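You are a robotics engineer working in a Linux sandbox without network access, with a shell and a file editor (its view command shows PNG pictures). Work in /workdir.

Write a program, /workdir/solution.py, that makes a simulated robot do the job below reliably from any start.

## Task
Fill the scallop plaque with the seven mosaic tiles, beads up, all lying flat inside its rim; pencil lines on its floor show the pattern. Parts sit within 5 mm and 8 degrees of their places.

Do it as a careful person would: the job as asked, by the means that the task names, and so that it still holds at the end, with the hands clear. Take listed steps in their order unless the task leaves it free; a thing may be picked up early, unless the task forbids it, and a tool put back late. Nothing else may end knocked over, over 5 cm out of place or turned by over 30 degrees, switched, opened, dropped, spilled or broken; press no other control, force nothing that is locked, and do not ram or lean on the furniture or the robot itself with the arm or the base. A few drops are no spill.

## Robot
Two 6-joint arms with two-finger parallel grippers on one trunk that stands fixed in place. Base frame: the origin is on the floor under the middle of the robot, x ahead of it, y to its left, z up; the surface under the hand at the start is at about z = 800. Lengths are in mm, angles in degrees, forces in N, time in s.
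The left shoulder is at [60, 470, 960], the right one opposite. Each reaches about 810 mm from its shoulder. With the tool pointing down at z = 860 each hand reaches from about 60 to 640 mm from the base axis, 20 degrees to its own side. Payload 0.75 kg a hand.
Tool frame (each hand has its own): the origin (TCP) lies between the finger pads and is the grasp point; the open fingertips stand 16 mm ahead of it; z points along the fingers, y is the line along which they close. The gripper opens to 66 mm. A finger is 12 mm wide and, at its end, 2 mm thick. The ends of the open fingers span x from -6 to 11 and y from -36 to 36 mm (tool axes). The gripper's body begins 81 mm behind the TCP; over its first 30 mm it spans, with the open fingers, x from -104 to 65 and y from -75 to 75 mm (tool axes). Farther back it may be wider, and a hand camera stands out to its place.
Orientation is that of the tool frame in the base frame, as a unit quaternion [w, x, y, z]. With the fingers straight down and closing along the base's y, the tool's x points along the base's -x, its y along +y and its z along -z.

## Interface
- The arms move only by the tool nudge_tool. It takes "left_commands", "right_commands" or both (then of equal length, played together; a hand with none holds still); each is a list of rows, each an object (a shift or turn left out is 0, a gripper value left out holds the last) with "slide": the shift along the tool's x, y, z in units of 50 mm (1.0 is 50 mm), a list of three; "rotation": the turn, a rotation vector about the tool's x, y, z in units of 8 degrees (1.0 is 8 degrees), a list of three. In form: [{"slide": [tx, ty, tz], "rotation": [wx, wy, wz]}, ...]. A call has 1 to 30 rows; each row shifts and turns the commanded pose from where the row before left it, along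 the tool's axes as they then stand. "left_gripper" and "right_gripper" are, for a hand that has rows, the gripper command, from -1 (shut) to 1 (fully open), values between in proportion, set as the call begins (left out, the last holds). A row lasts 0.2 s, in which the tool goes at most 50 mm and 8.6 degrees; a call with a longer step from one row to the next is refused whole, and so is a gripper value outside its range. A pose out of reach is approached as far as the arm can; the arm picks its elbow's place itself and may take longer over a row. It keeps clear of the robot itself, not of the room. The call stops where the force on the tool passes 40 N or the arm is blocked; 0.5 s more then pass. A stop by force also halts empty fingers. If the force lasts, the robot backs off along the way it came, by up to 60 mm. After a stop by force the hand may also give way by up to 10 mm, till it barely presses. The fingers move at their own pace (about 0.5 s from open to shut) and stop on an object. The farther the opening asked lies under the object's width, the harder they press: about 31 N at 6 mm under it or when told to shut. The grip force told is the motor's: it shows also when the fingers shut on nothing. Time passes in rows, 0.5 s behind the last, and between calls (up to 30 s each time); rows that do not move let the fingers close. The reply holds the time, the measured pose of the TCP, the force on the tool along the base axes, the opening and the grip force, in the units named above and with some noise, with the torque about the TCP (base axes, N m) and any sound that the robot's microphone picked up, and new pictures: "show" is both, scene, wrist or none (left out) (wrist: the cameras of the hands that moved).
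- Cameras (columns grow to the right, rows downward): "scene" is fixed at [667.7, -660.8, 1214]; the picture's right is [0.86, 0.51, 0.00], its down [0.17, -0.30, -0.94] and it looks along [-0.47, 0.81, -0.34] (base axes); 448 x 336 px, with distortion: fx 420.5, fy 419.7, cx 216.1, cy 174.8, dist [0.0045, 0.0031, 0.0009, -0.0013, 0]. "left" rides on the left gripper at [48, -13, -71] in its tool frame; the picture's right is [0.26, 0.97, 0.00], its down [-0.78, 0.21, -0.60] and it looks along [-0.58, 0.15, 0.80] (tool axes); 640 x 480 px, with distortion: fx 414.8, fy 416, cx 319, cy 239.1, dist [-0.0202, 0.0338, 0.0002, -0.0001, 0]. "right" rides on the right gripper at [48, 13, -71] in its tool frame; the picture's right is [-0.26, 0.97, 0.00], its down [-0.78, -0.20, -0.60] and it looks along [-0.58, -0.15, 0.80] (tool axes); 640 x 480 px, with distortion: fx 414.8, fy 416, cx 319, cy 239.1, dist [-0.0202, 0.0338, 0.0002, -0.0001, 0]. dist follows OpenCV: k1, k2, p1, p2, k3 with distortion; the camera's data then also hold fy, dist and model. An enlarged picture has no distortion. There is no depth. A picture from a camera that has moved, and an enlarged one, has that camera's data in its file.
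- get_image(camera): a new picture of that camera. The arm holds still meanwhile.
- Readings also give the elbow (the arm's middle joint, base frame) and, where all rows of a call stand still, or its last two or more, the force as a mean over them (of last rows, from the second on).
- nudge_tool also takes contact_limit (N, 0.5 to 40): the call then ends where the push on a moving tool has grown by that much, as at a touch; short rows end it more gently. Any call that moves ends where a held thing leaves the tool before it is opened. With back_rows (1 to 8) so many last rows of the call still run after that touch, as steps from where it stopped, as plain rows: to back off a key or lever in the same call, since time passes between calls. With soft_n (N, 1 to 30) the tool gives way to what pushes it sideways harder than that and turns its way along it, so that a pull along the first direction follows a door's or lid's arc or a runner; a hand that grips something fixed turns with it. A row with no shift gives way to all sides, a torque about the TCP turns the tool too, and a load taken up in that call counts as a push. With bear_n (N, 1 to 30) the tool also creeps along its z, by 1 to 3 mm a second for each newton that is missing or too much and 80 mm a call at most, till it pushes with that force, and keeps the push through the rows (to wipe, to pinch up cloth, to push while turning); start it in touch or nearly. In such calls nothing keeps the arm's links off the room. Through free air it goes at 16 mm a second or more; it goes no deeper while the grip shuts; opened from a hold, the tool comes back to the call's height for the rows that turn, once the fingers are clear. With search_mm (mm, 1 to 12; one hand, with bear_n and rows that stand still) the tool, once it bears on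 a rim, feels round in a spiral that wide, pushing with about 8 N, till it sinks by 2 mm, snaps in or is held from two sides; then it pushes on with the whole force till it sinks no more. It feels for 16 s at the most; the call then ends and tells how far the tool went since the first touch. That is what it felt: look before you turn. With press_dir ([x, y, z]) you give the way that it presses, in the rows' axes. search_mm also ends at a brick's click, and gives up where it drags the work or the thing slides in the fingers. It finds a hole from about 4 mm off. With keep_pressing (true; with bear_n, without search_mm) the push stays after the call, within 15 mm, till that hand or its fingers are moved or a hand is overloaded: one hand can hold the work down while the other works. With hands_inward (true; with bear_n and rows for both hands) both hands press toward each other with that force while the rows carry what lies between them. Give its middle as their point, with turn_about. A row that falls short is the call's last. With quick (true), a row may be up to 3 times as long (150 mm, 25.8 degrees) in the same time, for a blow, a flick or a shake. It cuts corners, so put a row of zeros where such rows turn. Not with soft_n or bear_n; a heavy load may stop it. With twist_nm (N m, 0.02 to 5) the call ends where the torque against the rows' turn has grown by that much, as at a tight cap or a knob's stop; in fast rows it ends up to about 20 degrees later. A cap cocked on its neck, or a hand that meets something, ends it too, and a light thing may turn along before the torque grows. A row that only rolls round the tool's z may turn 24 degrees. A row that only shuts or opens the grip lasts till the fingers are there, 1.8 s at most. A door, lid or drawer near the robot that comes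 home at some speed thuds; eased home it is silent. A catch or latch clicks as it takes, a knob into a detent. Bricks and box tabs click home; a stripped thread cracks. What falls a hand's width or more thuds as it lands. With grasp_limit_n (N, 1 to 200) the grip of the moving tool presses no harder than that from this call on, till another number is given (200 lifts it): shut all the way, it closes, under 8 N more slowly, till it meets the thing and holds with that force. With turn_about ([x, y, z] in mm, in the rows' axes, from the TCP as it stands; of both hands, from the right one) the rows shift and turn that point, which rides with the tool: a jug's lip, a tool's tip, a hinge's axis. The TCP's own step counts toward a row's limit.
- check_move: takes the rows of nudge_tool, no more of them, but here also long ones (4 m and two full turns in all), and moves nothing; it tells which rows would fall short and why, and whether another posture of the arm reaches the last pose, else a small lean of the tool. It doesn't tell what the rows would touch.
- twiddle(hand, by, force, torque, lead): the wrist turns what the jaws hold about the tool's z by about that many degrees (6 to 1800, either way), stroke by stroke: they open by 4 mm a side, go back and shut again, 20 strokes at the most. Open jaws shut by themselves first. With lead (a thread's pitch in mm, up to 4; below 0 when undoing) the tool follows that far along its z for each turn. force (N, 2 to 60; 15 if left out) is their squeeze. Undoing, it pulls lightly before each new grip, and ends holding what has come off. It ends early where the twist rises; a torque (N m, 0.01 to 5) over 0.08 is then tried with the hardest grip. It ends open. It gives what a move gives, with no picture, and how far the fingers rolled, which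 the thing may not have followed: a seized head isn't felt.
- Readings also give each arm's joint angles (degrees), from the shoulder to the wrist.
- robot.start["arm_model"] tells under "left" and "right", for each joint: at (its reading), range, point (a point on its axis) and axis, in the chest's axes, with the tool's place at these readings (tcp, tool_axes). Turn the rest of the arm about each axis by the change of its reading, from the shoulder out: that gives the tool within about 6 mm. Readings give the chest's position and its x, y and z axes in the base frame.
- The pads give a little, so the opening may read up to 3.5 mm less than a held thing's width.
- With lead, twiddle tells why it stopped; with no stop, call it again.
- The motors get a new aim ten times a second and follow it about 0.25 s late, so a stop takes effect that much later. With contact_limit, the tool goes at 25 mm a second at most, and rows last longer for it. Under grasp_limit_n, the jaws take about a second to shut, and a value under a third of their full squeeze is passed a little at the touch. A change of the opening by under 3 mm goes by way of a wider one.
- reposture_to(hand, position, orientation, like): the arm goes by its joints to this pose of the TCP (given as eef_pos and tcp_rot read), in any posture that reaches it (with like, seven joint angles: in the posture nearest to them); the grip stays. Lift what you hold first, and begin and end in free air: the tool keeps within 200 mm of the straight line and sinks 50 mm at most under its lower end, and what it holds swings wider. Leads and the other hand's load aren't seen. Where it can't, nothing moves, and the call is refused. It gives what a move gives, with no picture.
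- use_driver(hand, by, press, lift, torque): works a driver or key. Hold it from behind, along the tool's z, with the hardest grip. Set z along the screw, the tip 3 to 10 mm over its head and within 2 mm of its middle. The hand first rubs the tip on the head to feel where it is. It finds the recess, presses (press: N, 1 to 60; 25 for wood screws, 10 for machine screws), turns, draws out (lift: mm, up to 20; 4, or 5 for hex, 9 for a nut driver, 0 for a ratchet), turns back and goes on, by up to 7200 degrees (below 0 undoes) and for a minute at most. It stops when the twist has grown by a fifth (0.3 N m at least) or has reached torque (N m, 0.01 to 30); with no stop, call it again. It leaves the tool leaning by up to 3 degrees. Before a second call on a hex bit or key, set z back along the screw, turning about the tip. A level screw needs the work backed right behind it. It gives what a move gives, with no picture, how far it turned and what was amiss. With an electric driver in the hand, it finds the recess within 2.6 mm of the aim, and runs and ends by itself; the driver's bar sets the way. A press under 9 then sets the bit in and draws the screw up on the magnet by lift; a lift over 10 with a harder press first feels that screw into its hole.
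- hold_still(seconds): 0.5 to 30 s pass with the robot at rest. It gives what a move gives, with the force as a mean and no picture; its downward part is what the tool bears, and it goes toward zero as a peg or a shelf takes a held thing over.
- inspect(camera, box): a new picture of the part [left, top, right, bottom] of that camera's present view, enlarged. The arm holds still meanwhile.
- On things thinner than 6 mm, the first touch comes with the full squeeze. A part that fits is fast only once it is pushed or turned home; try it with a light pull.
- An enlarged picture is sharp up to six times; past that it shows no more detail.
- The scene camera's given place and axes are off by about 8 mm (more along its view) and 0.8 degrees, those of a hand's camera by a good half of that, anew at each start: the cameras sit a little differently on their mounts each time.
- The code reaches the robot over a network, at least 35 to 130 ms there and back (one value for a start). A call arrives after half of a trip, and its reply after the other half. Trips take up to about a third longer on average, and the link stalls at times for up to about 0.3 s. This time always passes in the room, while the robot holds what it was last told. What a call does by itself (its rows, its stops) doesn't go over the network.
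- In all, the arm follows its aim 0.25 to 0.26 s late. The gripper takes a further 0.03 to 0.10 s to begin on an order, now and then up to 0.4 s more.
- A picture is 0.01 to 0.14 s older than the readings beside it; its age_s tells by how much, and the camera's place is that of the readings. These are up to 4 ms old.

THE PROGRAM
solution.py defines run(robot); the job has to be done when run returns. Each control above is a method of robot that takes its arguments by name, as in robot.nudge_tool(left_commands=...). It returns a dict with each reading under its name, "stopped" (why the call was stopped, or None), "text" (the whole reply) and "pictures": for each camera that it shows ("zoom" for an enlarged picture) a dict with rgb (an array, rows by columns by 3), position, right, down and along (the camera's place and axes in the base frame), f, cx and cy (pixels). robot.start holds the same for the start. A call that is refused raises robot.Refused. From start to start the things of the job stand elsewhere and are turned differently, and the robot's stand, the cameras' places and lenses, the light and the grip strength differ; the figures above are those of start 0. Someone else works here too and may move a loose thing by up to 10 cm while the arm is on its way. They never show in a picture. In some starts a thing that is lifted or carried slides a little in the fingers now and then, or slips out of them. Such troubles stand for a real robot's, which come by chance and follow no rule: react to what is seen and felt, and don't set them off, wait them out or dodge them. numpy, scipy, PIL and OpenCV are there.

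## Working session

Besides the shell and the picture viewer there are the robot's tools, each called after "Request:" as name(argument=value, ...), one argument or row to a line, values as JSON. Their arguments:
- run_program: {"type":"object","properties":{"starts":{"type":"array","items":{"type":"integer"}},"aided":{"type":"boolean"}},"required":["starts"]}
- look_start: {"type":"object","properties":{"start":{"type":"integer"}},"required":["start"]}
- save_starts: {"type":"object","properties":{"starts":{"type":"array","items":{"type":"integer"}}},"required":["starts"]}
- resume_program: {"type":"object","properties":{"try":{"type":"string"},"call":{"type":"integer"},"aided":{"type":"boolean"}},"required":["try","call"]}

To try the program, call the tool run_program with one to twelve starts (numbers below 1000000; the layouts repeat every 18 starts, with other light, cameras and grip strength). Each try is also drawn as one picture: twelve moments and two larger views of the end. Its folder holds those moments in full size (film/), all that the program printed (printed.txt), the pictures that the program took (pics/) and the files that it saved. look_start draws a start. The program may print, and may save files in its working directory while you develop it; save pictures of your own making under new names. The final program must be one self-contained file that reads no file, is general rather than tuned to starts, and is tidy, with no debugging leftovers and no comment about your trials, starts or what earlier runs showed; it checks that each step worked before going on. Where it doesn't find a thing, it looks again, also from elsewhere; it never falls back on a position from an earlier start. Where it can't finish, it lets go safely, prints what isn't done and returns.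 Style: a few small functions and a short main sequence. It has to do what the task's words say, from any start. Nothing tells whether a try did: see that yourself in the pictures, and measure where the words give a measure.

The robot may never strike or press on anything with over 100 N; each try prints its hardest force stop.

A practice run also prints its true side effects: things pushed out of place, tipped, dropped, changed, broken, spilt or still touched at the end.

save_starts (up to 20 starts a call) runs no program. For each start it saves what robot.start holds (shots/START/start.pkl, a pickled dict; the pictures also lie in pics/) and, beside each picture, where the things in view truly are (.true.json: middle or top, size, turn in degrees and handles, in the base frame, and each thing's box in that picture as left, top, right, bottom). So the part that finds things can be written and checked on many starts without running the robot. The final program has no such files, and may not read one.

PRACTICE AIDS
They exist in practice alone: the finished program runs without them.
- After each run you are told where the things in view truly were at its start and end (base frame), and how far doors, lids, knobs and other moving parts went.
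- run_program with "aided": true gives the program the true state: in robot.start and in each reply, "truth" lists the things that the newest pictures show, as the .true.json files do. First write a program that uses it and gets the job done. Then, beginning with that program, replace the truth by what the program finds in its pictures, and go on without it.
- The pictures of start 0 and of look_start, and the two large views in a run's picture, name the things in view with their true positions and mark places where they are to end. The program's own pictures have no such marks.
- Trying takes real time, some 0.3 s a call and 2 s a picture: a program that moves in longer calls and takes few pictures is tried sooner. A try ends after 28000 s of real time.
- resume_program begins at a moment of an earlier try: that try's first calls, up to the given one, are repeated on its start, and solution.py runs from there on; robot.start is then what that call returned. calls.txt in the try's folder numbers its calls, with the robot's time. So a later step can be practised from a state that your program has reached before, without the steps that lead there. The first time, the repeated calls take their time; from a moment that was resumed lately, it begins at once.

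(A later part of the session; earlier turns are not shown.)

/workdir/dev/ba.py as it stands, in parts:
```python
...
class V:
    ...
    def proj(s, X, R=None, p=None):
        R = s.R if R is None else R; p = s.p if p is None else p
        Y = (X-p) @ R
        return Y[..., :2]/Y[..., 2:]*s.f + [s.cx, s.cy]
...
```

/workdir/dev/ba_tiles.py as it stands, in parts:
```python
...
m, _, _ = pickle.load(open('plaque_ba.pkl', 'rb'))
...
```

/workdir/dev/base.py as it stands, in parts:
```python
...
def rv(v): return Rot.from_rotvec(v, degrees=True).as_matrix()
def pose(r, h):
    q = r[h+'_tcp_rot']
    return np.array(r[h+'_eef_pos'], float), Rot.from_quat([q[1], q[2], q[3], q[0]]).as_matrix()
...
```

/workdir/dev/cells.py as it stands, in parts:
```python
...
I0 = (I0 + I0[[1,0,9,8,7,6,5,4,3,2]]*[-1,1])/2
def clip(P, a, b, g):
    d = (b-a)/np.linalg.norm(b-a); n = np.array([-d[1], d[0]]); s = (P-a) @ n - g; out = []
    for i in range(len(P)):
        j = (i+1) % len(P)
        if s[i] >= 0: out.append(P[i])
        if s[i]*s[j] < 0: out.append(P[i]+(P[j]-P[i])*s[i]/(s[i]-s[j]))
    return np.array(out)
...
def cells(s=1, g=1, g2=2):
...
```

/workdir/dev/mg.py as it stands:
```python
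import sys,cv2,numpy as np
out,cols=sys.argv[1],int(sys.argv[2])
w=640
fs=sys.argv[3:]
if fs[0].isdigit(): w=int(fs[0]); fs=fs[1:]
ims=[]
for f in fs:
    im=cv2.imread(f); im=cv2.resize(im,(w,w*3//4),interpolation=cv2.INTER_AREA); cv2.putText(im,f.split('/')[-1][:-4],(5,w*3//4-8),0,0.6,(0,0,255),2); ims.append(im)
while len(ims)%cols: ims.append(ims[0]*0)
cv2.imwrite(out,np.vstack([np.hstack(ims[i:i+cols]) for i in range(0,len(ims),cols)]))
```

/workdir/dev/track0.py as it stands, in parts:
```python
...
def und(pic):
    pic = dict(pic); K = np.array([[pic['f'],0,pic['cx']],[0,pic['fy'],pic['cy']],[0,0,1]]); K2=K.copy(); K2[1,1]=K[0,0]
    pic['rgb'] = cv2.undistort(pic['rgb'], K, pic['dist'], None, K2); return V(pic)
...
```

View /workdir/dev/v.png

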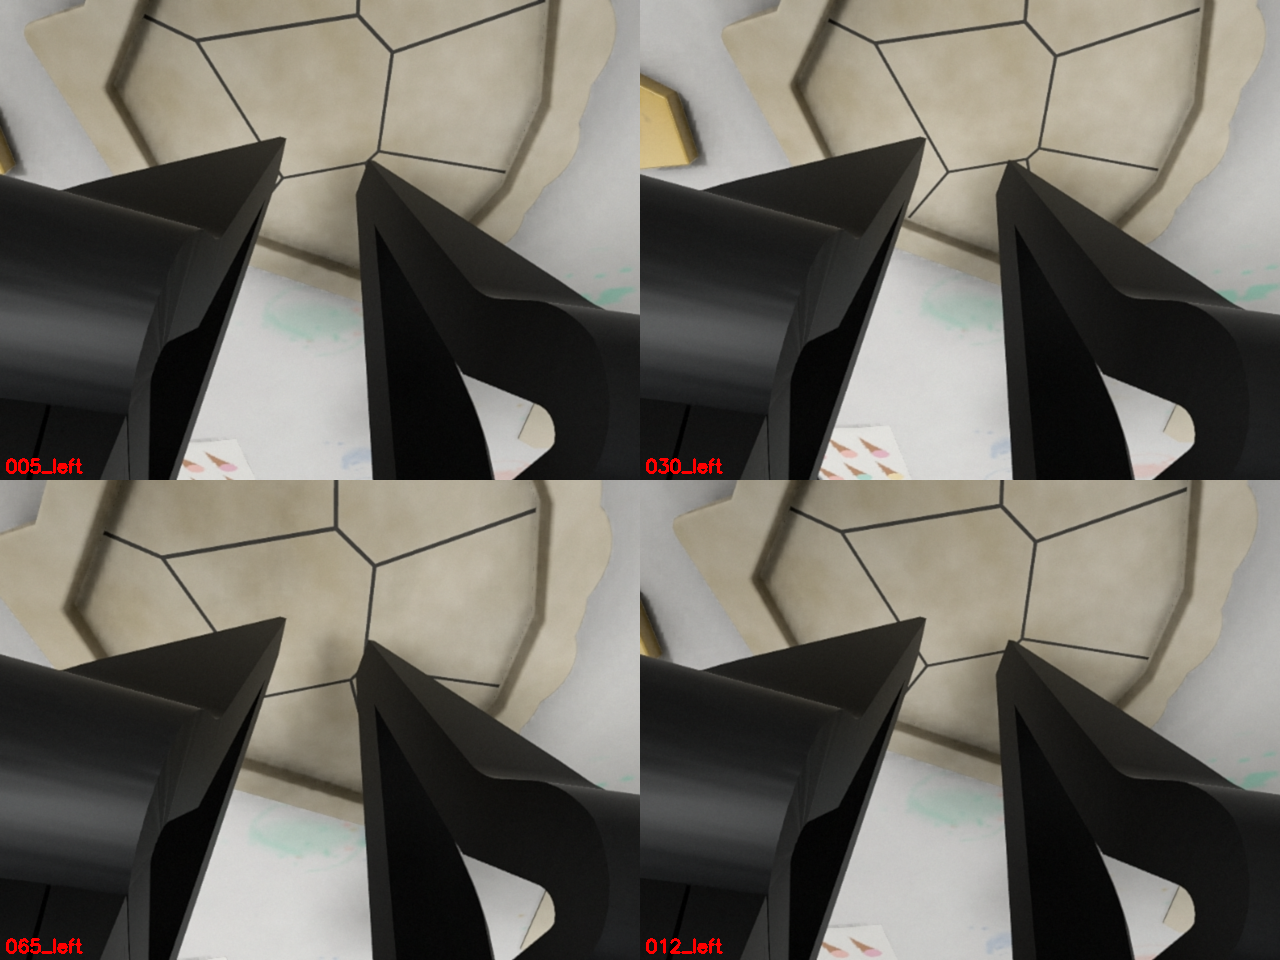

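View /workdir/dev/m0.png

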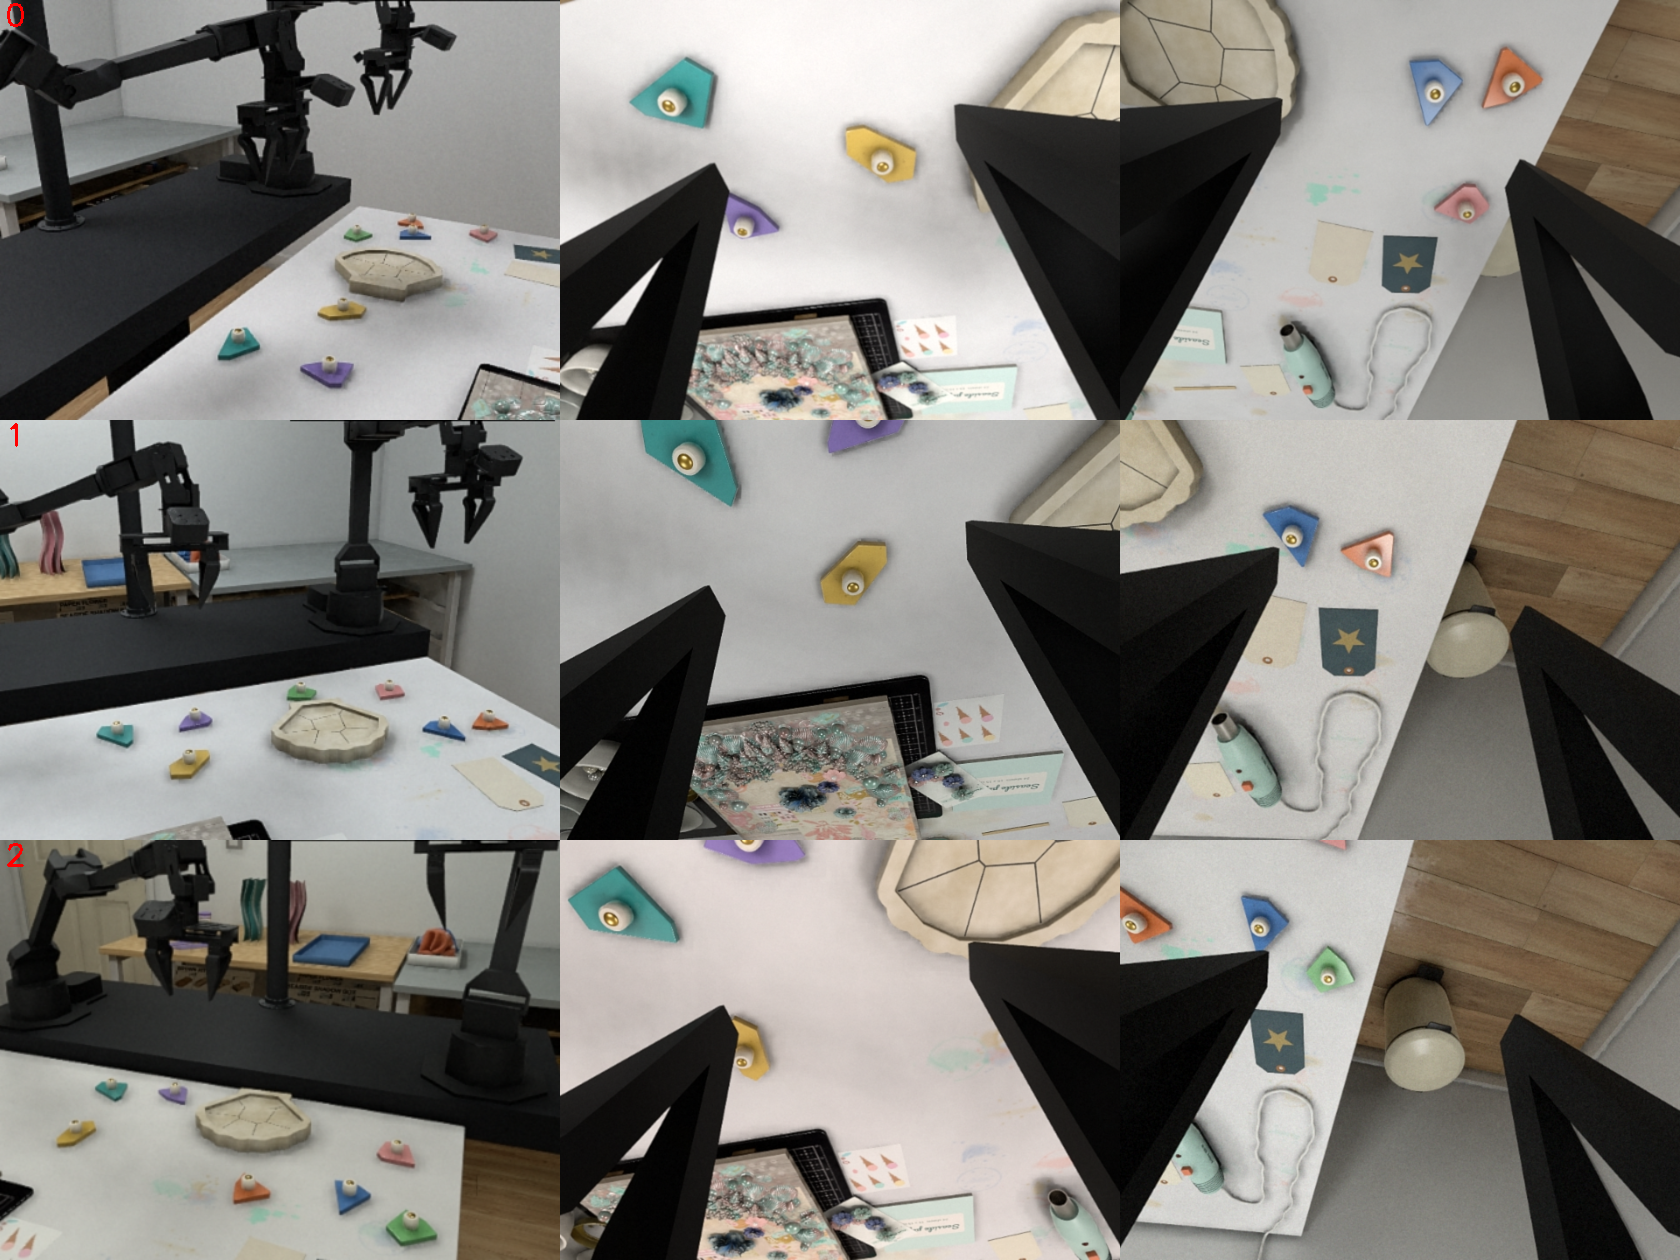

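```bash
cd /workdir; P=runs/004_start14/pics; python3 dev/mg.py dev/v.png 4 440 $P/039_zoom.png $P/046_zoom.png $P/056_zoom.png $P/060_zoom.png $P/070_zoom.png $P/077_zoom.png $P/088_zoom.png $P/098_zoom.png $P/107_zoom.png $P/114_zoom.png $P/124_zoom.png $P/131_zoom.png $P/138_zoom.png $P/145_zoom.png $P/038_left.png $P/106_right.png
```

```text
(no output)
```

View /workdir/dev/v.png

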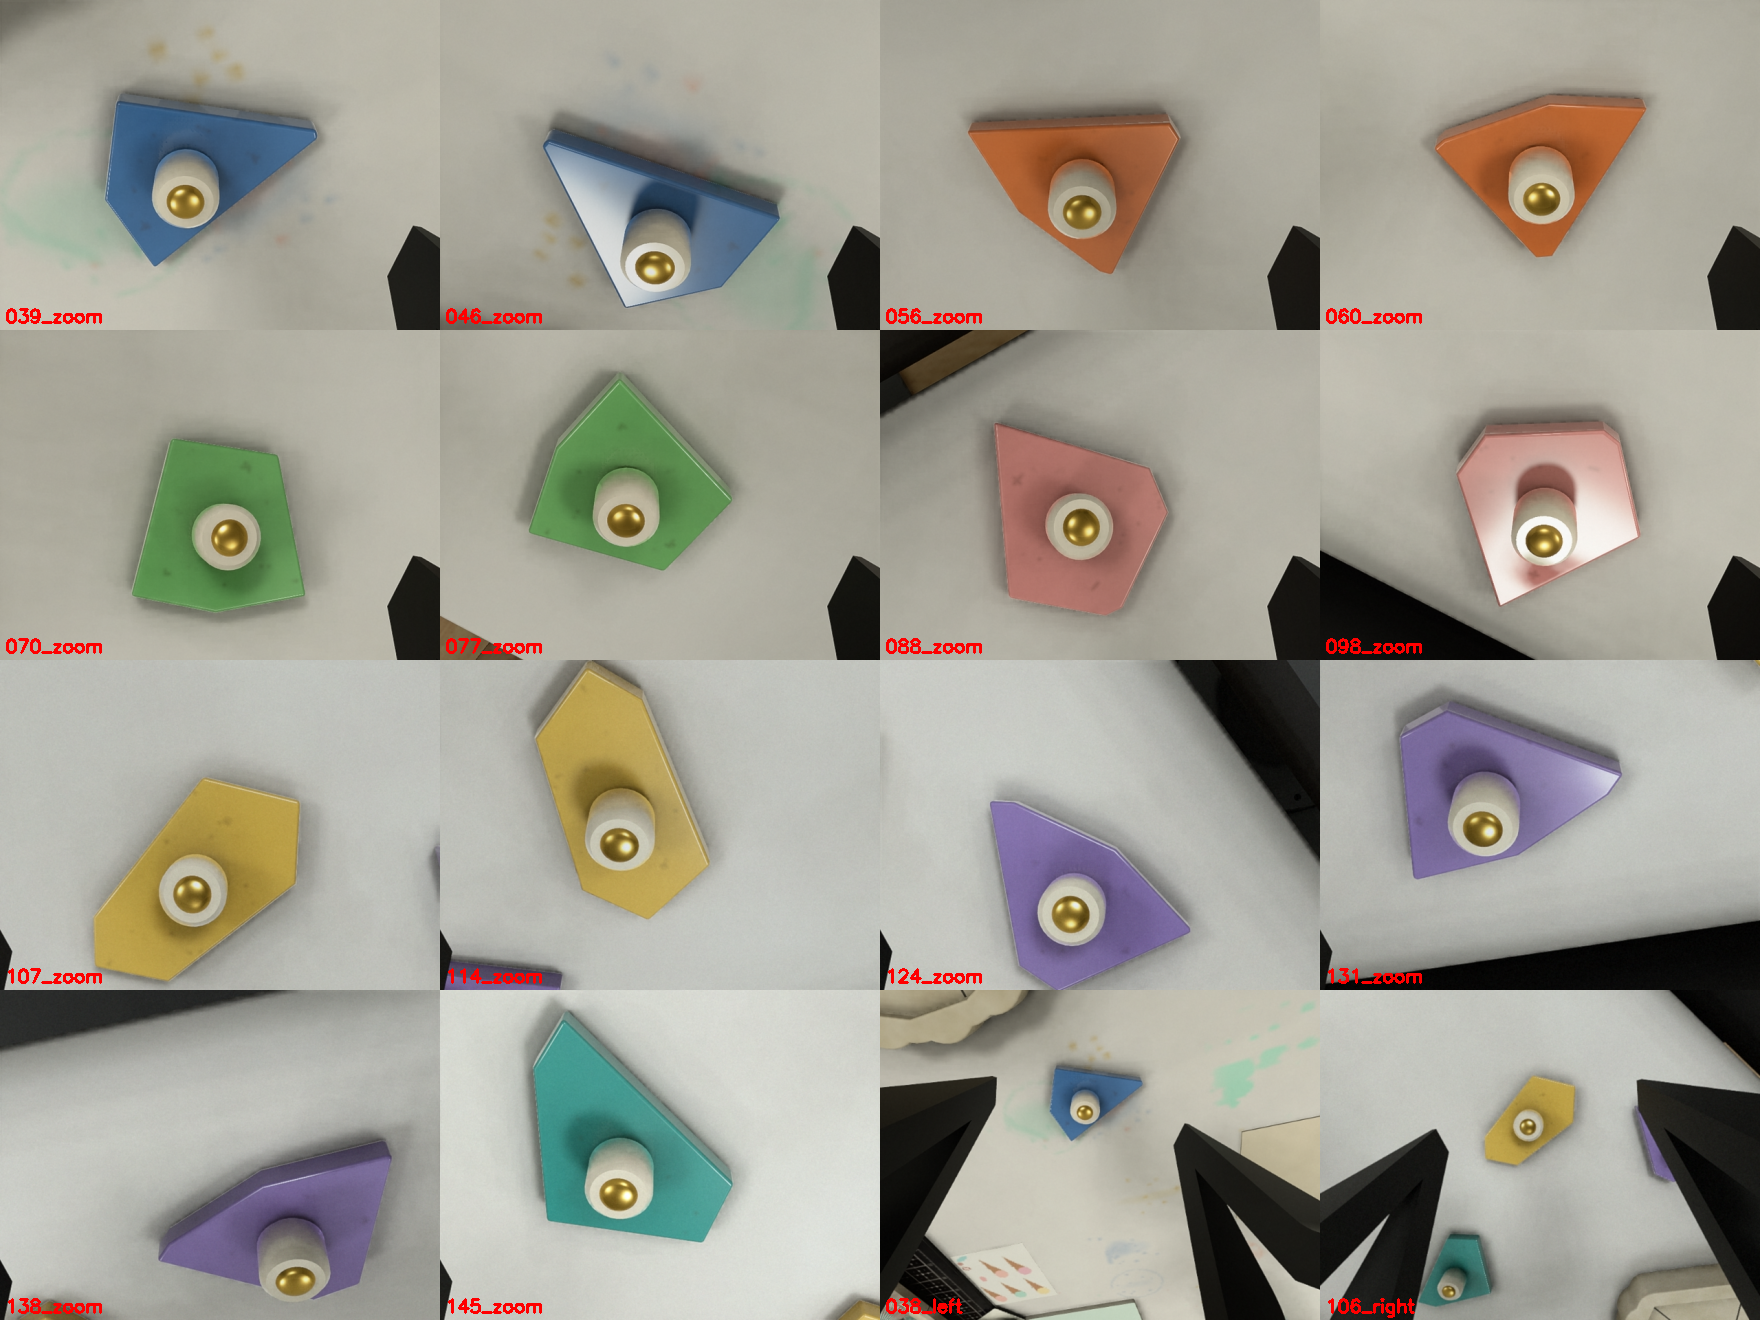

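```bash
cd /workdir/dev; cat > geo.py <<'E'
from cells import *
S_=1.002/1.05
def centroid(P):
    Q=np.roll(P,-1,0); c=P[:,0]*Q[:,1]-P[:,1]*Q[:,0]; return ((P+Q)*c[:,None]).sum(0)/3/c.sum()
if __name__=='__main__':
    C=cells(S_,.5,.75)
    for k,P in C.items(): print(k, centroid(P).round(2), np.ptp(P,axis=0), P.round(1).tolist())
    print((N0*S_).round(2).tolist()); print((I0*S_).round(2).tolist()); print((O0*S_).round(2).tolist())
    c=np.array([centroid(P) for P in C.values()]); print(np.linalg.norm(c[:,None]-c,axis=2))
    st=np.load('rim_stack.npy'); print(st.shape, st.dtype)
    cv2.imwrite('v.png', np.median(st,0).astype(np.uint8)[...,::-1])
E
python3 geo.py
```

```text
yellow [  1.18 -47.07] [77.03 39.77] [[-23.9, -64.7], [23.9, -64.7], [38.6, -47.0], [21.5, -24.9], [-28.5, -35.4], [-38.4, -47.2]]
blue [ 45.31 -13.31] [57.98 51.68] [[39.3, -46.2], [80.2, 3.1], [79.1, 5.5], [23.9, 5.5], [22.2, -24.2]]
orange [48.09 23.87] [57.91 47.88] [[78.6, 6.5], [66.9, 31.4], [44.6, 52.8], [40.6, 54.3], [20.7, 11.1], [23.7, 6.5]]
green [10.09 41.15] [52.66 52.68] [[39.7, 54.7], [15.6, 64.3], [-13.0, 64.3], [-10.3, 20.9], [19.8, 11.6]]
purple [-34.51  35.99] [58.79 51.33] [[-14.0, 64.3], [-15.6, 64.3], [-44.6, 52.8], [-66.9, 31.4], [-70.1, 24.7], [-23.3, 13.0], [-11.3, 20.8]]
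teal [-48.66  -6.06] [56.42 70.21] [[-70.5, 23.8], [-80.2, 3.1], [-39.1, -46.4], [-29.2, -34.8], [-23.8, 12.1]]
pink [-3.05 -7.29] [51.08 54.34] [[-28.2, -34.4], [21.2, -24.0], [22.9, 5.8], [19.8, 10.6], [-10.7, 20.0], [-22.7, 12.1]]
[[-28.75, -34.99], [21.68, -24.39], [23.42, 5.98], [20.11, 11.01], [-10.78, 20.53], [-23.21, 12.44], [-37.48, -45.33], [38.18, -45.62], [79.6, 5.96], [40.56, 55.46], [-13.53, 64.79], [-68.3, 23.73]]
[[-24.24, -65.46], [24.24, -65.46], [81.05, 2.94], [67.57, 31.88], [44.97, 53.4], [15.77, 65.05], [-15.77, 65.05], [-44.97, 53.4], [-67.57, 31.88], [-81.05, 2.94]]
[[-96.14, 3.86], [-44.9, -58.25], [-44.37, -78.66], [44.55, -78.68], [44.84, -58.29], [92.66, -0.61]]
[[  0.    55.55  85.04  88.66  90.4   64.54  40.  ]
 [ 55.55   0.    37.29  64.85  93.81  94.24  48.73]
 [ 85.04  37.29   0.    41.74  83.48 101.27  59.88]
 [ 88.66  64.85  41.74   0.    44.89  75.36  50.19]
 [ 90.4   93.81  83.48  44.89   0.    44.37  53.51]
 [ 64.54  94.24 101.27  75.36  44.37   0.    45.62]
 [ 40.    48.73  59.88  50.19  53.51  45.62   0.  ]]
(10, 950, 1100, 3) uint8
```

View /workdir/dev/v.png

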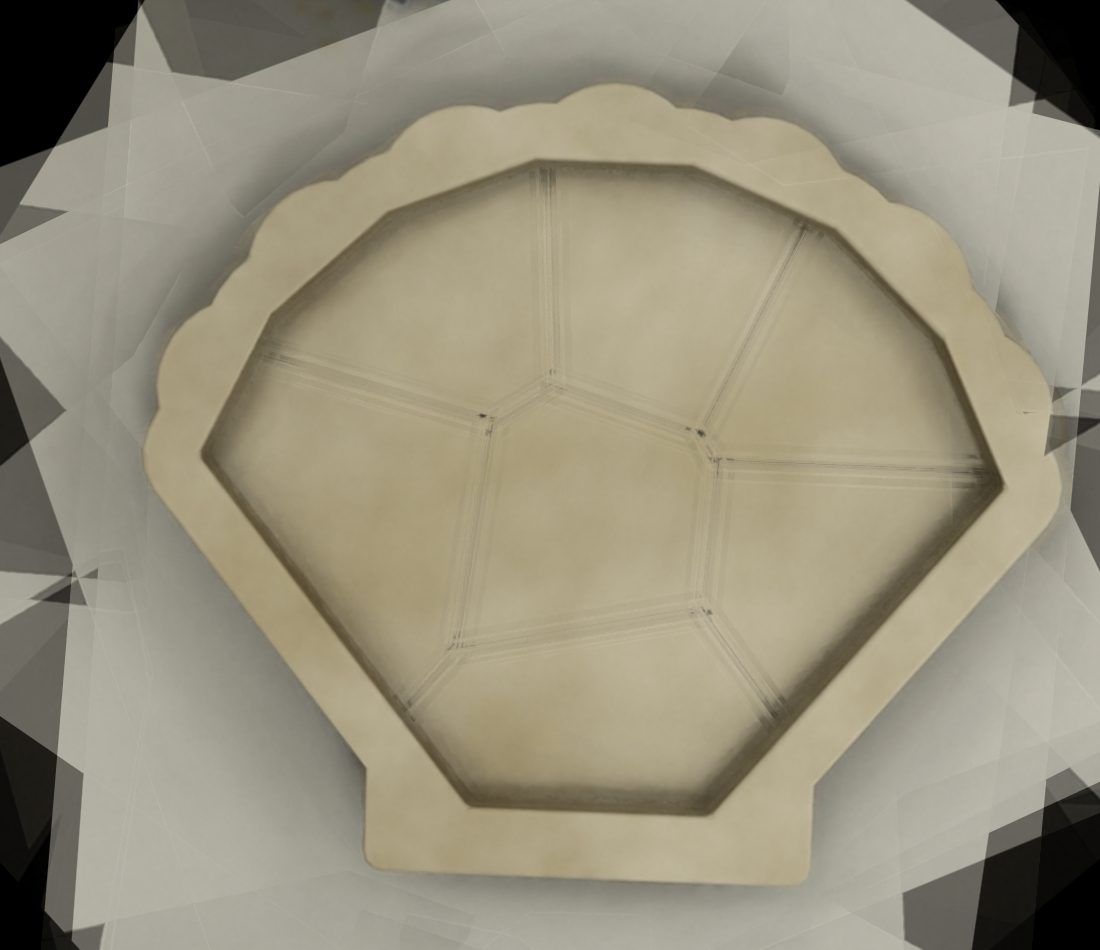

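```bash
cd /workdir/dev; cat > col.py <<'E'
from geo import *
import ba_tiles as bt, glob
px=np.array([(144,455),(157,385),(180,325),(250,250),(295,187),(390,150),(455,105),(615,83),(780,118),(925,210),(1040,360),(1061,490),(815,785),(808,884),(366,867),(366,768)],float)
P=np.c_[-110+.2*px[:,0],95-.2*px[:,1]]
print((((P-bt.o)@bt.Q.T*1.05-[0,68.6])*S_).round(1).tolist())
st={}
for n in range(18):
    s=pickle.load(open(f'../shots/{n}/start.pkl','rb'))
    for c in ('left','right'):
        rgb=s['pictures'][c]['rgb'].astype(np.float32)/255
        g=rgb.min(2); w=np.median(rgb[(g>np.percentile(g,80))],0)
        lab=cv2.cvtColor(np.clip(rgb*(w.mean()/w).astype(np.float32),0,1),cv2.COLOR_RGB2Lab)
        st.setdefault('white',[]).append(w*100)
        st.setdefault('finger',[]).append(np.percentile(lab[300:400,(10 if c=='right' else 10):60,0],[5,50,95]))
        for t in json.load(open(f'../shots/{n}/pics/000_{c}.true.json'))['things']:
            if 'box' not in t or not ('tile' in t['name'] or 'plaque' in t['name']): continue
            l,tp,r,b=t['box']; X=lab[max(tp,0):b,max(l,0):r].reshape(-1,3)
            if len(X)<1500: continue
            ch=np.hypot(X[:,1],X[:,2]); X=X[ch>np.percentile(ch,75)]; m=np.median(X,0)
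            st.setdefault(t['name'],[]).append([m[0],np.hypot(m[1],m[2]),np.degrees(np.arctan2(m[2],m[1]))%360])
for k,v in st.items():
    v=np.array(v); print(k,len(v),np.percentile(v,[0,15,50,85,100],axis=0).T.round(0).tolist())
E
python3 col.py
```

```text
[[-91.8, 2.6], [-89.8, 16.7], [-85.6, 28.9], [-72.2, 44.5], [-63.7, 57.4], [-44.9, 65.6], [-32.3, 75.1], [-0.4, 80.8], [32.9, 75.0], [62.7, 57.7], [86.9, 28.6], [92.1, 2.7], [45.1, -58.3], [44.5, -78.1], [-44.1, -78.2], [-44.9, -58.4]]
white 36 [[70.0, 78.0, 87.0, 95.0, 100.0], [69.0, 77.0, 84.0, 94.0, 100.0], [64.0, 73.0, 81.0, 89.0, 100.0]]
finger 36 [[0.0, 0.0, 1.0, 4.0, 5.0], [1.0, 1.0, 3.0, 6.0, 9.0], [3.0, 6.0, 17.0, 82.0, 100.0]]
scallop plaque 30 [[50.0, 68.0, 76.0, 83.0, 91.0], [9.0, 11.0, 13.0, 14.0, 15.0], [84.0, 89.0, 91.0, 93.0, 94.0]]
pink mosaic tile 9 [[58.0, 59.0, 62.0, 65.0, 75.0], [22.0, 24.0, 25.0, 26.0, 27.0], [22.0, 23.0, 24.0, 25.0, 26.0]]
blue mosaic tile 15 [[31.0, 46.0, 55.0, 64.0, 83.0], [17.0, 20.0, 23.0, 30.0, 32.0], [270.0, 271.0, 273.0, 274.0, 274.0]]
orange mosaic tile 15 [[44.0, 52.0, 59.0, 67.0, 71.0], [21.0, 31.0, 42.0, 46.0, 49.0], [48.0, 51.0, 52.0, 54.0, 55.0]]
yellow mosaic tile 16 [[61.0, 63.0, 71.0, 80.0, 83.0], [41.0, 42.0, 46.0, 50.0, 53.0], [83.0, 88.0, 89.0, 90.0, 91.0]]
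teal mosaic tile 17 [[29.0, 50.0, 58.0, 66.0, 67.0], [10.0, 17.0, 24.0, 25.0, 29.0], [185.0, 188.0, 192.0, 194.0, 199.0]]
purple mosaic tile 16 [[40.0, 48.0, 56.0, 62.0, 67.0], [29.0, 32.0, 35.0, 38.0, 39.0], [303.0, 304.0, 304.0, 306.0, 310.0]]
green mosaic tile 11 [[57.0, 60.0, 69.0, 75.0, 77.0], [31.0, 32.0, 36.0, 39.0, 42.0], [139.0, 139.0, 140.0, 141.0, 143.0]]
```

```bash
cd /workdir/dev; cat > fing.py <<'E'
from track0 import *
s=pickle.load(open('../shots/0/start.pkl','rb'))
for h in ('left','right'):
    p,R=pose(s,h); v=V(s['pictures'][h]); print(h,(R.T@(v.p-p)),(R.T@v.R).T.round(3).tolist())
def poly(x,sg,g=33.05):
    return np.array([[x[0],g,-14],[x[3],g,16],[x[4],g,16],[x[4],g+x[5],16],[x[1],g+x[2],-14]])*[1,sg,1]
data=[]
for n in range(18):
    s=pickle.load(open(f'../shots/{n}/start.pkl','rb'))
    for h in ('left','right'):
        p,R=pose(s,h); v=und(s['pictures'][h]); v.p=R.T@(v.p-p); v.R=R.T@v.R
        m=(v.lab[...,0]<22).astype(np.uint8); m=cv2.morphologyEx(m,cv2.MORPH_OPEN,np.ones((3,3)))
        sd=cv2.distanceTransform(1-m,cv2.DIST_L2,5)-cv2.distanceTransform(m,cv2.DIST_L2,5); sd=cv2.GaussianBlur(sd,(0,0),.8)
        data.append((v,sd,n,h))
T=[np.linspace(0,.97,14),np.linspace(.1,.9,10),np.array([.5]),np.linspace(.03,1,14)]
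def pts(x): return np.concatenate([P[i]+(P[i+1]-P[i])*T[i][:,None] for P in (poly(x,1),poly(x,-1)) for i in range(4)])
def res(x,d,k):
    v,sd=data[k][:2]; u=v.proj(pts(x),v.R@rv(d[3:]),v.p+d[:3]); return np.r_[map_coordinates(sd,[u[:,1],u[:,0]],order=1,mode='nearest'),d[:3]/10,d[3:]/1.]
x=np.array([-14,14,14,-6,6,2.]); D=np.zeros((36,6))
for it in range(3):
    D=np.array([min((least_squares(lambda d:res(x,d,k),d0,loss='cauchy',f_scale=2) for d0 in [D[k]]+[np.r_[np.random.randn(3)*3,0,0,0] for _ in range(4)]),key=lambda r:r.cost).x for k in range(36)])
    r=least_squares(lambda z:np.concatenate([res(z[:6],z[6+6*k:12+6*k],k) for k in range(36)]),np.r_[x,D.ravel()],loss='cauchy',f_scale=1,max_nfev=15); x=r.x[:6]; D=r.x[6:].reshape(-1,6); print(x,r.cost)
print(D[::2].mean(0),D[1::2].mean(0),D.std(0)); print(np.array([np.median(np.abs(res(x,D[k],k))) for k in range(36)])); print(D[:6])
ims=[]
for k in (0,1,2,3):
    v=data[k][0]; im=cv2.resize(v.rgb[...,::-1],None,fx=2,fy=2)
    for u in v.proj(pts(x),v.R@rv(D[k,3:]),v.p+D[k,:3]): cv2.circle(im,tuple((u*2+.5).round().astype(int)),1,(0,0,255),-1)
    ims.append(im[120:620,150:1150])
cv2.imwrite('v.png',np.vstack([np.hstack(ims[:2]),np.hstack(ims[2:])]))
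E
python3 fing.py
```

```text
left [ 48.05 -12.77 -71.4 ] [[0.256, 0.967, -0.001], [-0.776, 0.205, -0.597], [-0.577, 0.154, 0.802]]
right [ 48.4  12.8 -70.9] [[-0.256, 0.967, 0.001], [-0.776, -0.205, -0.596], [-0.576, -0.153, 0.803]]
[-7.63 14.64 13.36 -1.87  7.77  1.37] 1855.5085457371129
[-6.8  15.   12.81 -1.6   8.19  1.32] 728.4124940286781
[-6.7  15.05 12.67 -1.6   8.21  1.31] 645.5609522828404
[ 0.21  3.36  0.82 -0.05 -1.95 -0.36] [ 0.18 -2.97  2.76 -0.18  1.11  0.21] [3.43 3.86 3.44 0.4  1.8  0.45]
[0.3  0.39 0.42 0.25 0.37 0.28 0.4  0.31 0.33 0.3  0.35 0.23 0.32 1.14 0.4  0.22 0.32 0.73 0.35 0.36 0.33 0.27 0.25 0.44 0.34 0.36 0.39 0.38 0.33 0.25 0.49 0.3  0.46 0.68 0.39 0.27]
[[ 0.9   4.72 -2.85 -0.28 -2.45 -0.62]
 [ 0.02  0.6   1.28 -1.02 -0.16 -0.5 ]
 [ 4.12  1.4   3.52  0.16 -1.3   0.29]
 [-1.17 -3.41  3.13 -0.16  1.99  0.43]
 [ 1.92  4.54  1.67  0.1  -1.49 -0.64]
 [ 0.3  -5.34 -0.38  0.13  1.27  0.55]]
```

View /workdir/dev/v.png

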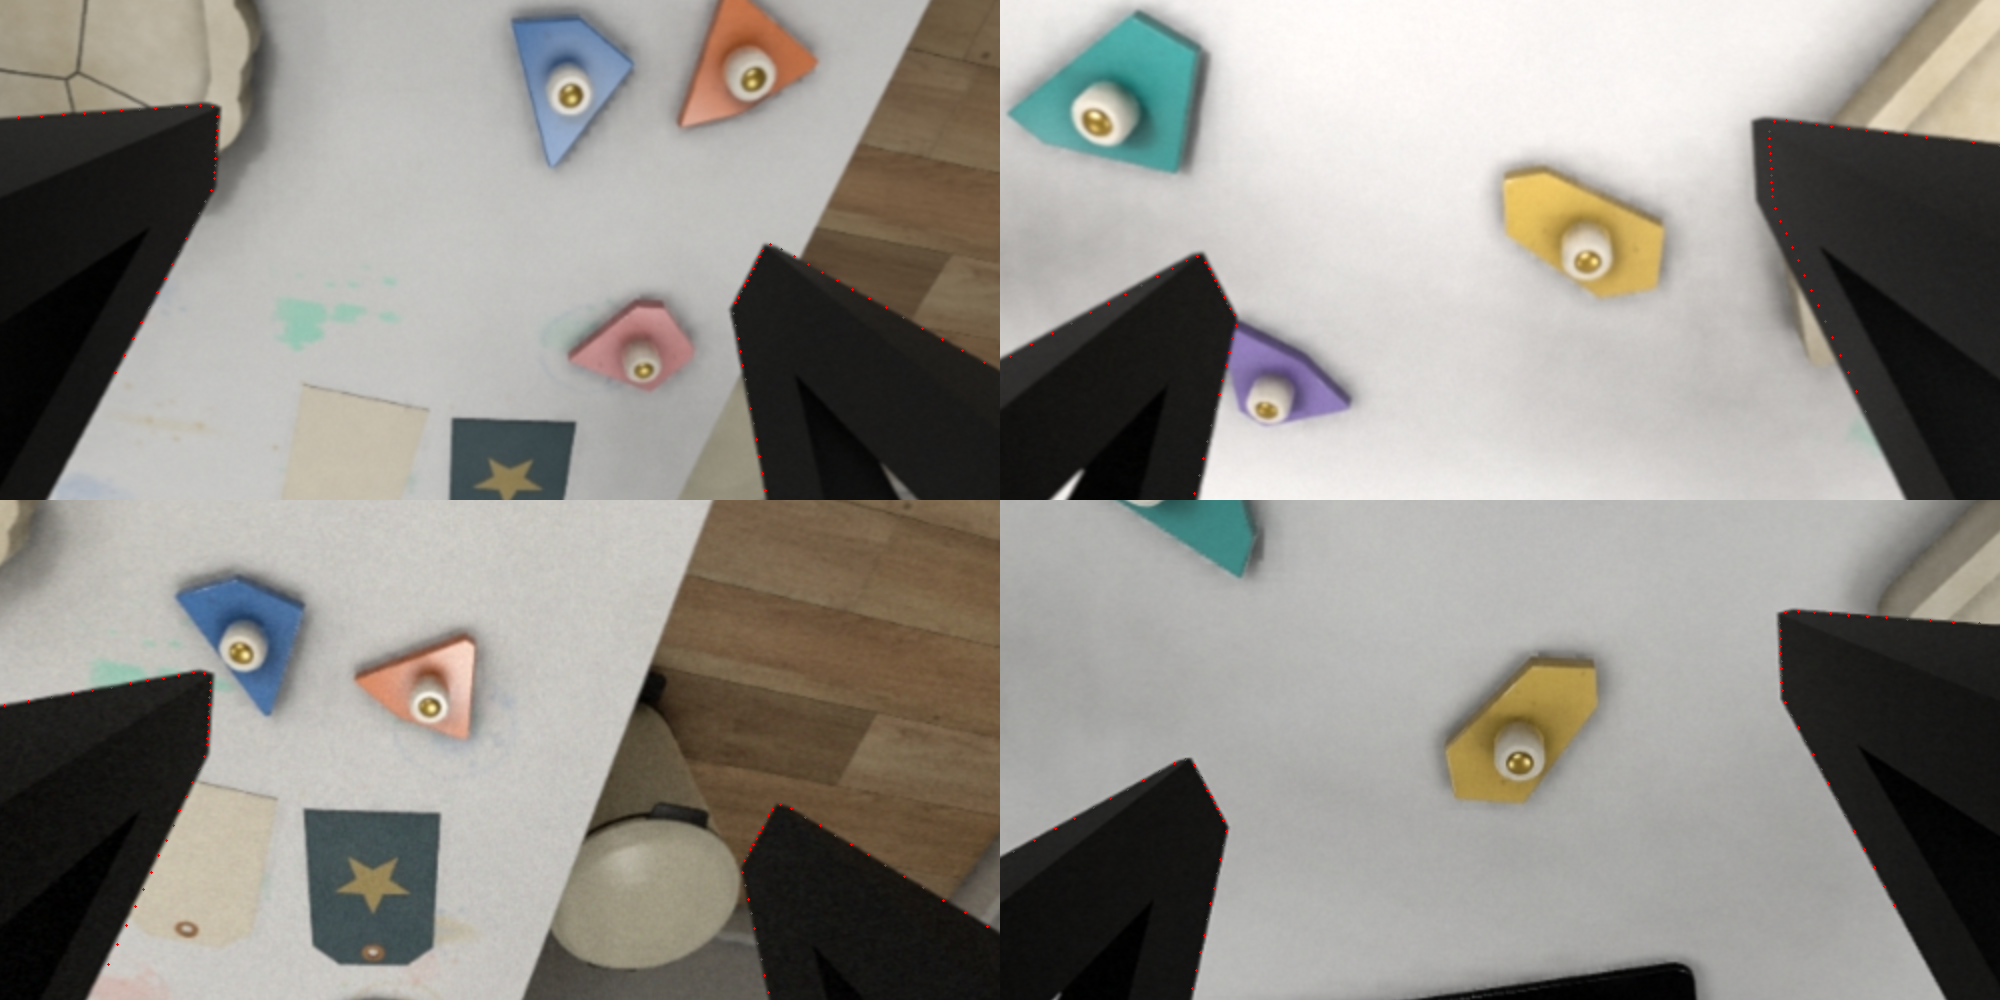

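```bash
cd /workdir/dev; python3 - <<'E'
import re
s=open('fing.py').read()
s=s.replace("v.lab[...,0]<22","v.lab[...,0]<33").replace("(poly(x,1),poly(x,-1))","(poly(x[:7],1),poly(x[7:],-1))").replace("[x[0],g,-14]","[x[0],g+x[6],-14]")
s=s.replace("x=np.array([-14,14,14,-6,6,2.])","x=np.array([-6.7,15,12.7,-1.6,8.2,1.3,0]*2)").replace("z[:6],z[6+6*k:12+6*k]","z[:14],z[14+6*k:20+6*k]").replace("r.x[:6]; D=r.x[6:]","r.x[:14]; D=r.x[14:]").replace("d[3:]/1.]","d[3:]/.7]")
open('fing.py','w').write(s)
E
python3 fing.py
```

```text
left [ 48.05 -12.77 -71.4 ] [[0.256, 0.967, -0.001], [-0.776, 0.205, -0.597], [-0.577, 0.154, 0.802]]
right [ 48.4  12.8 -70.9] [[-0.256, 0.967, 0.001], [-0.776, -0.205, -0.596], [-0.576, -0.153, 0.803]]
[-8.82 15.58 11.69 -1.54  8.44  1.75  1.21 -8.45 15.25 12.49 -1.48  8.42  1.56  1.08] 574.9825782030051
[-8.88 15.6  11.66 -1.52  8.46  1.71  1.26 -8.53 15.25 12.5  -1.44  8.45  1.53  1.11] 417.0524291071324
[-8.99 15.63 11.63 -1.5   8.48  1.71  1.33 -8.61 15.31 12.47 -1.39  8.49  1.57  1.17] 402.11889177719536
[ 0.06  1.93 -0.01  0.06 -1.14 -0.07] [ 0.44 -2.56  1.72 -0.05  1.04  0.22] [3.2  2.84 3.96 0.39 1.3  0.84]
[0.27 0.24 0.37 0.22 0.31 0.23 0.32 0.42 0.26 0.3  0.42 0.22 0.36 0.23 0.23 0.24 0.32 0.25 0.26 0.2  0.24 0.2  0.27 0.2  0.3  0.33 0.35 0.3  1.23 0.21 0.32 0.16 0.21 0.27 0.27 0.18]
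[[ 0.53  3.28 -3.47  0.04 -1.65 -0.57]
 [ 0.83 -1.13 -1.78 -0.39  1.17 -0.15]
 [ 4.08  0.85  2.95  0.37 -0.97  0.38]
 [-1.42 -1.91  2.89  0.01  1.13  0.26]
 [ 2.09  3.79  1.28  0.12 -1.07 -0.57]
 [ 0.42 -3.97 -0.7   0.08  0.57  0.49]]
```

```bash
cd /workdir/dev; python3 - <<'E'
s=open('fing.py').read()
s=s.replace("(poly(x[:7],1),poly(x[7:],-1))","(poly(x,1),poly(x,-1))")
s=s.replace("return np.array([[x[0],g+x[6],-14],[x[3],g,16],[x[4],g,16],[x[4],g+x[5],16],[x[1],g+x[2],-14]])*[1,sg,1]","g=x[7]; return np.array([[x[0],g+x[6],-14],[x[3],g,x[8]],[x[4],g,x[9]],[x[4],g+x[5],x[9]],[x[1],g+x[2],-14]])*[1,sg,1]")
s=s.replace("x=np.array([-6.7,15,12.7,-1.6,8.2,1.3,0]*2)","x=np.array([-8.7,15.4,12,-1.5,8.5,1.6,1.2,33,16,16])").replace("z[:14],z[14+6*k:20+6*k]","z[:10],z[10+6*k:16+6*k]").replace("r.x[:14]; D=r.x[14:]","r.x[:10]; D=r.x[10:]").replace("d[3:]/.7]","d[3:]/.4]").replace("d[:3]/10","d[:3]/4").replace("max_nfev=15","max_nfev=25")
open('fing.py','w').write(s)
E
python3 fing.py
```

```text
left [ 48.05 -12.77 -71.4 ] [[0.256, 0.967, -0.001], [-0.776, 0.205, -0.597], [-0.577, 0.154, 0.802]]
right [ 48.4  12.8 -70.9] [[-0.256, 0.967, 0.001], [-0.776, -0.205, -0.596], [-0.576, -0.153, 0.803]]
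[-9.19 15.19 12.16 -1.3   8.54  1.62  1.54 32.79 15.39 15.27] 502.362291569127
[-9.23 15.2  12.16 -1.23  8.61  1.61  1.61 32.75 15.26 15.14] 428.76216668408335
[-9.28 15.21 12.16 -1.17  8.66  1.58  1.67 32.71 15.16 15.02] 418.48019145425724
[-0.29  1.65  0.47  0.02 -0.95 -0.22] [-0.04 -1.91  1.77 -0.05  0.63  0.19] [3.21 2.57 3.38 0.28 0.9  0.38]
[0.32 0.3  0.31 0.21 0.33 0.22 0.26 0.34 0.26 0.29 0.51 0.23 0.44 0.31 0.24 0.2  0.28 0.21 0.32 0.23 0.3  0.17 0.3  0.18 0.37 0.32 0.24 0.35 0.41 0.17 0.35 0.19 0.27 0.28 0.24 0.27]
[[-0.01  2.56 -3.5   0.09 -1.21 -0.48]
 [ 0.2  -0.43 -1.76 -0.29  0.71 -0.19]
 [ 3.49  0.38  2.79  0.48 -0.62  0.45]
 [-1.61 -1.32  3.13 -0.22  0.79  0.26]
 [ 1.67  3.47  1.25  0.13 -0.85 -0.51]
 [-0.09 -3.38 -0.71  0.13  0.2   0.46]]
```

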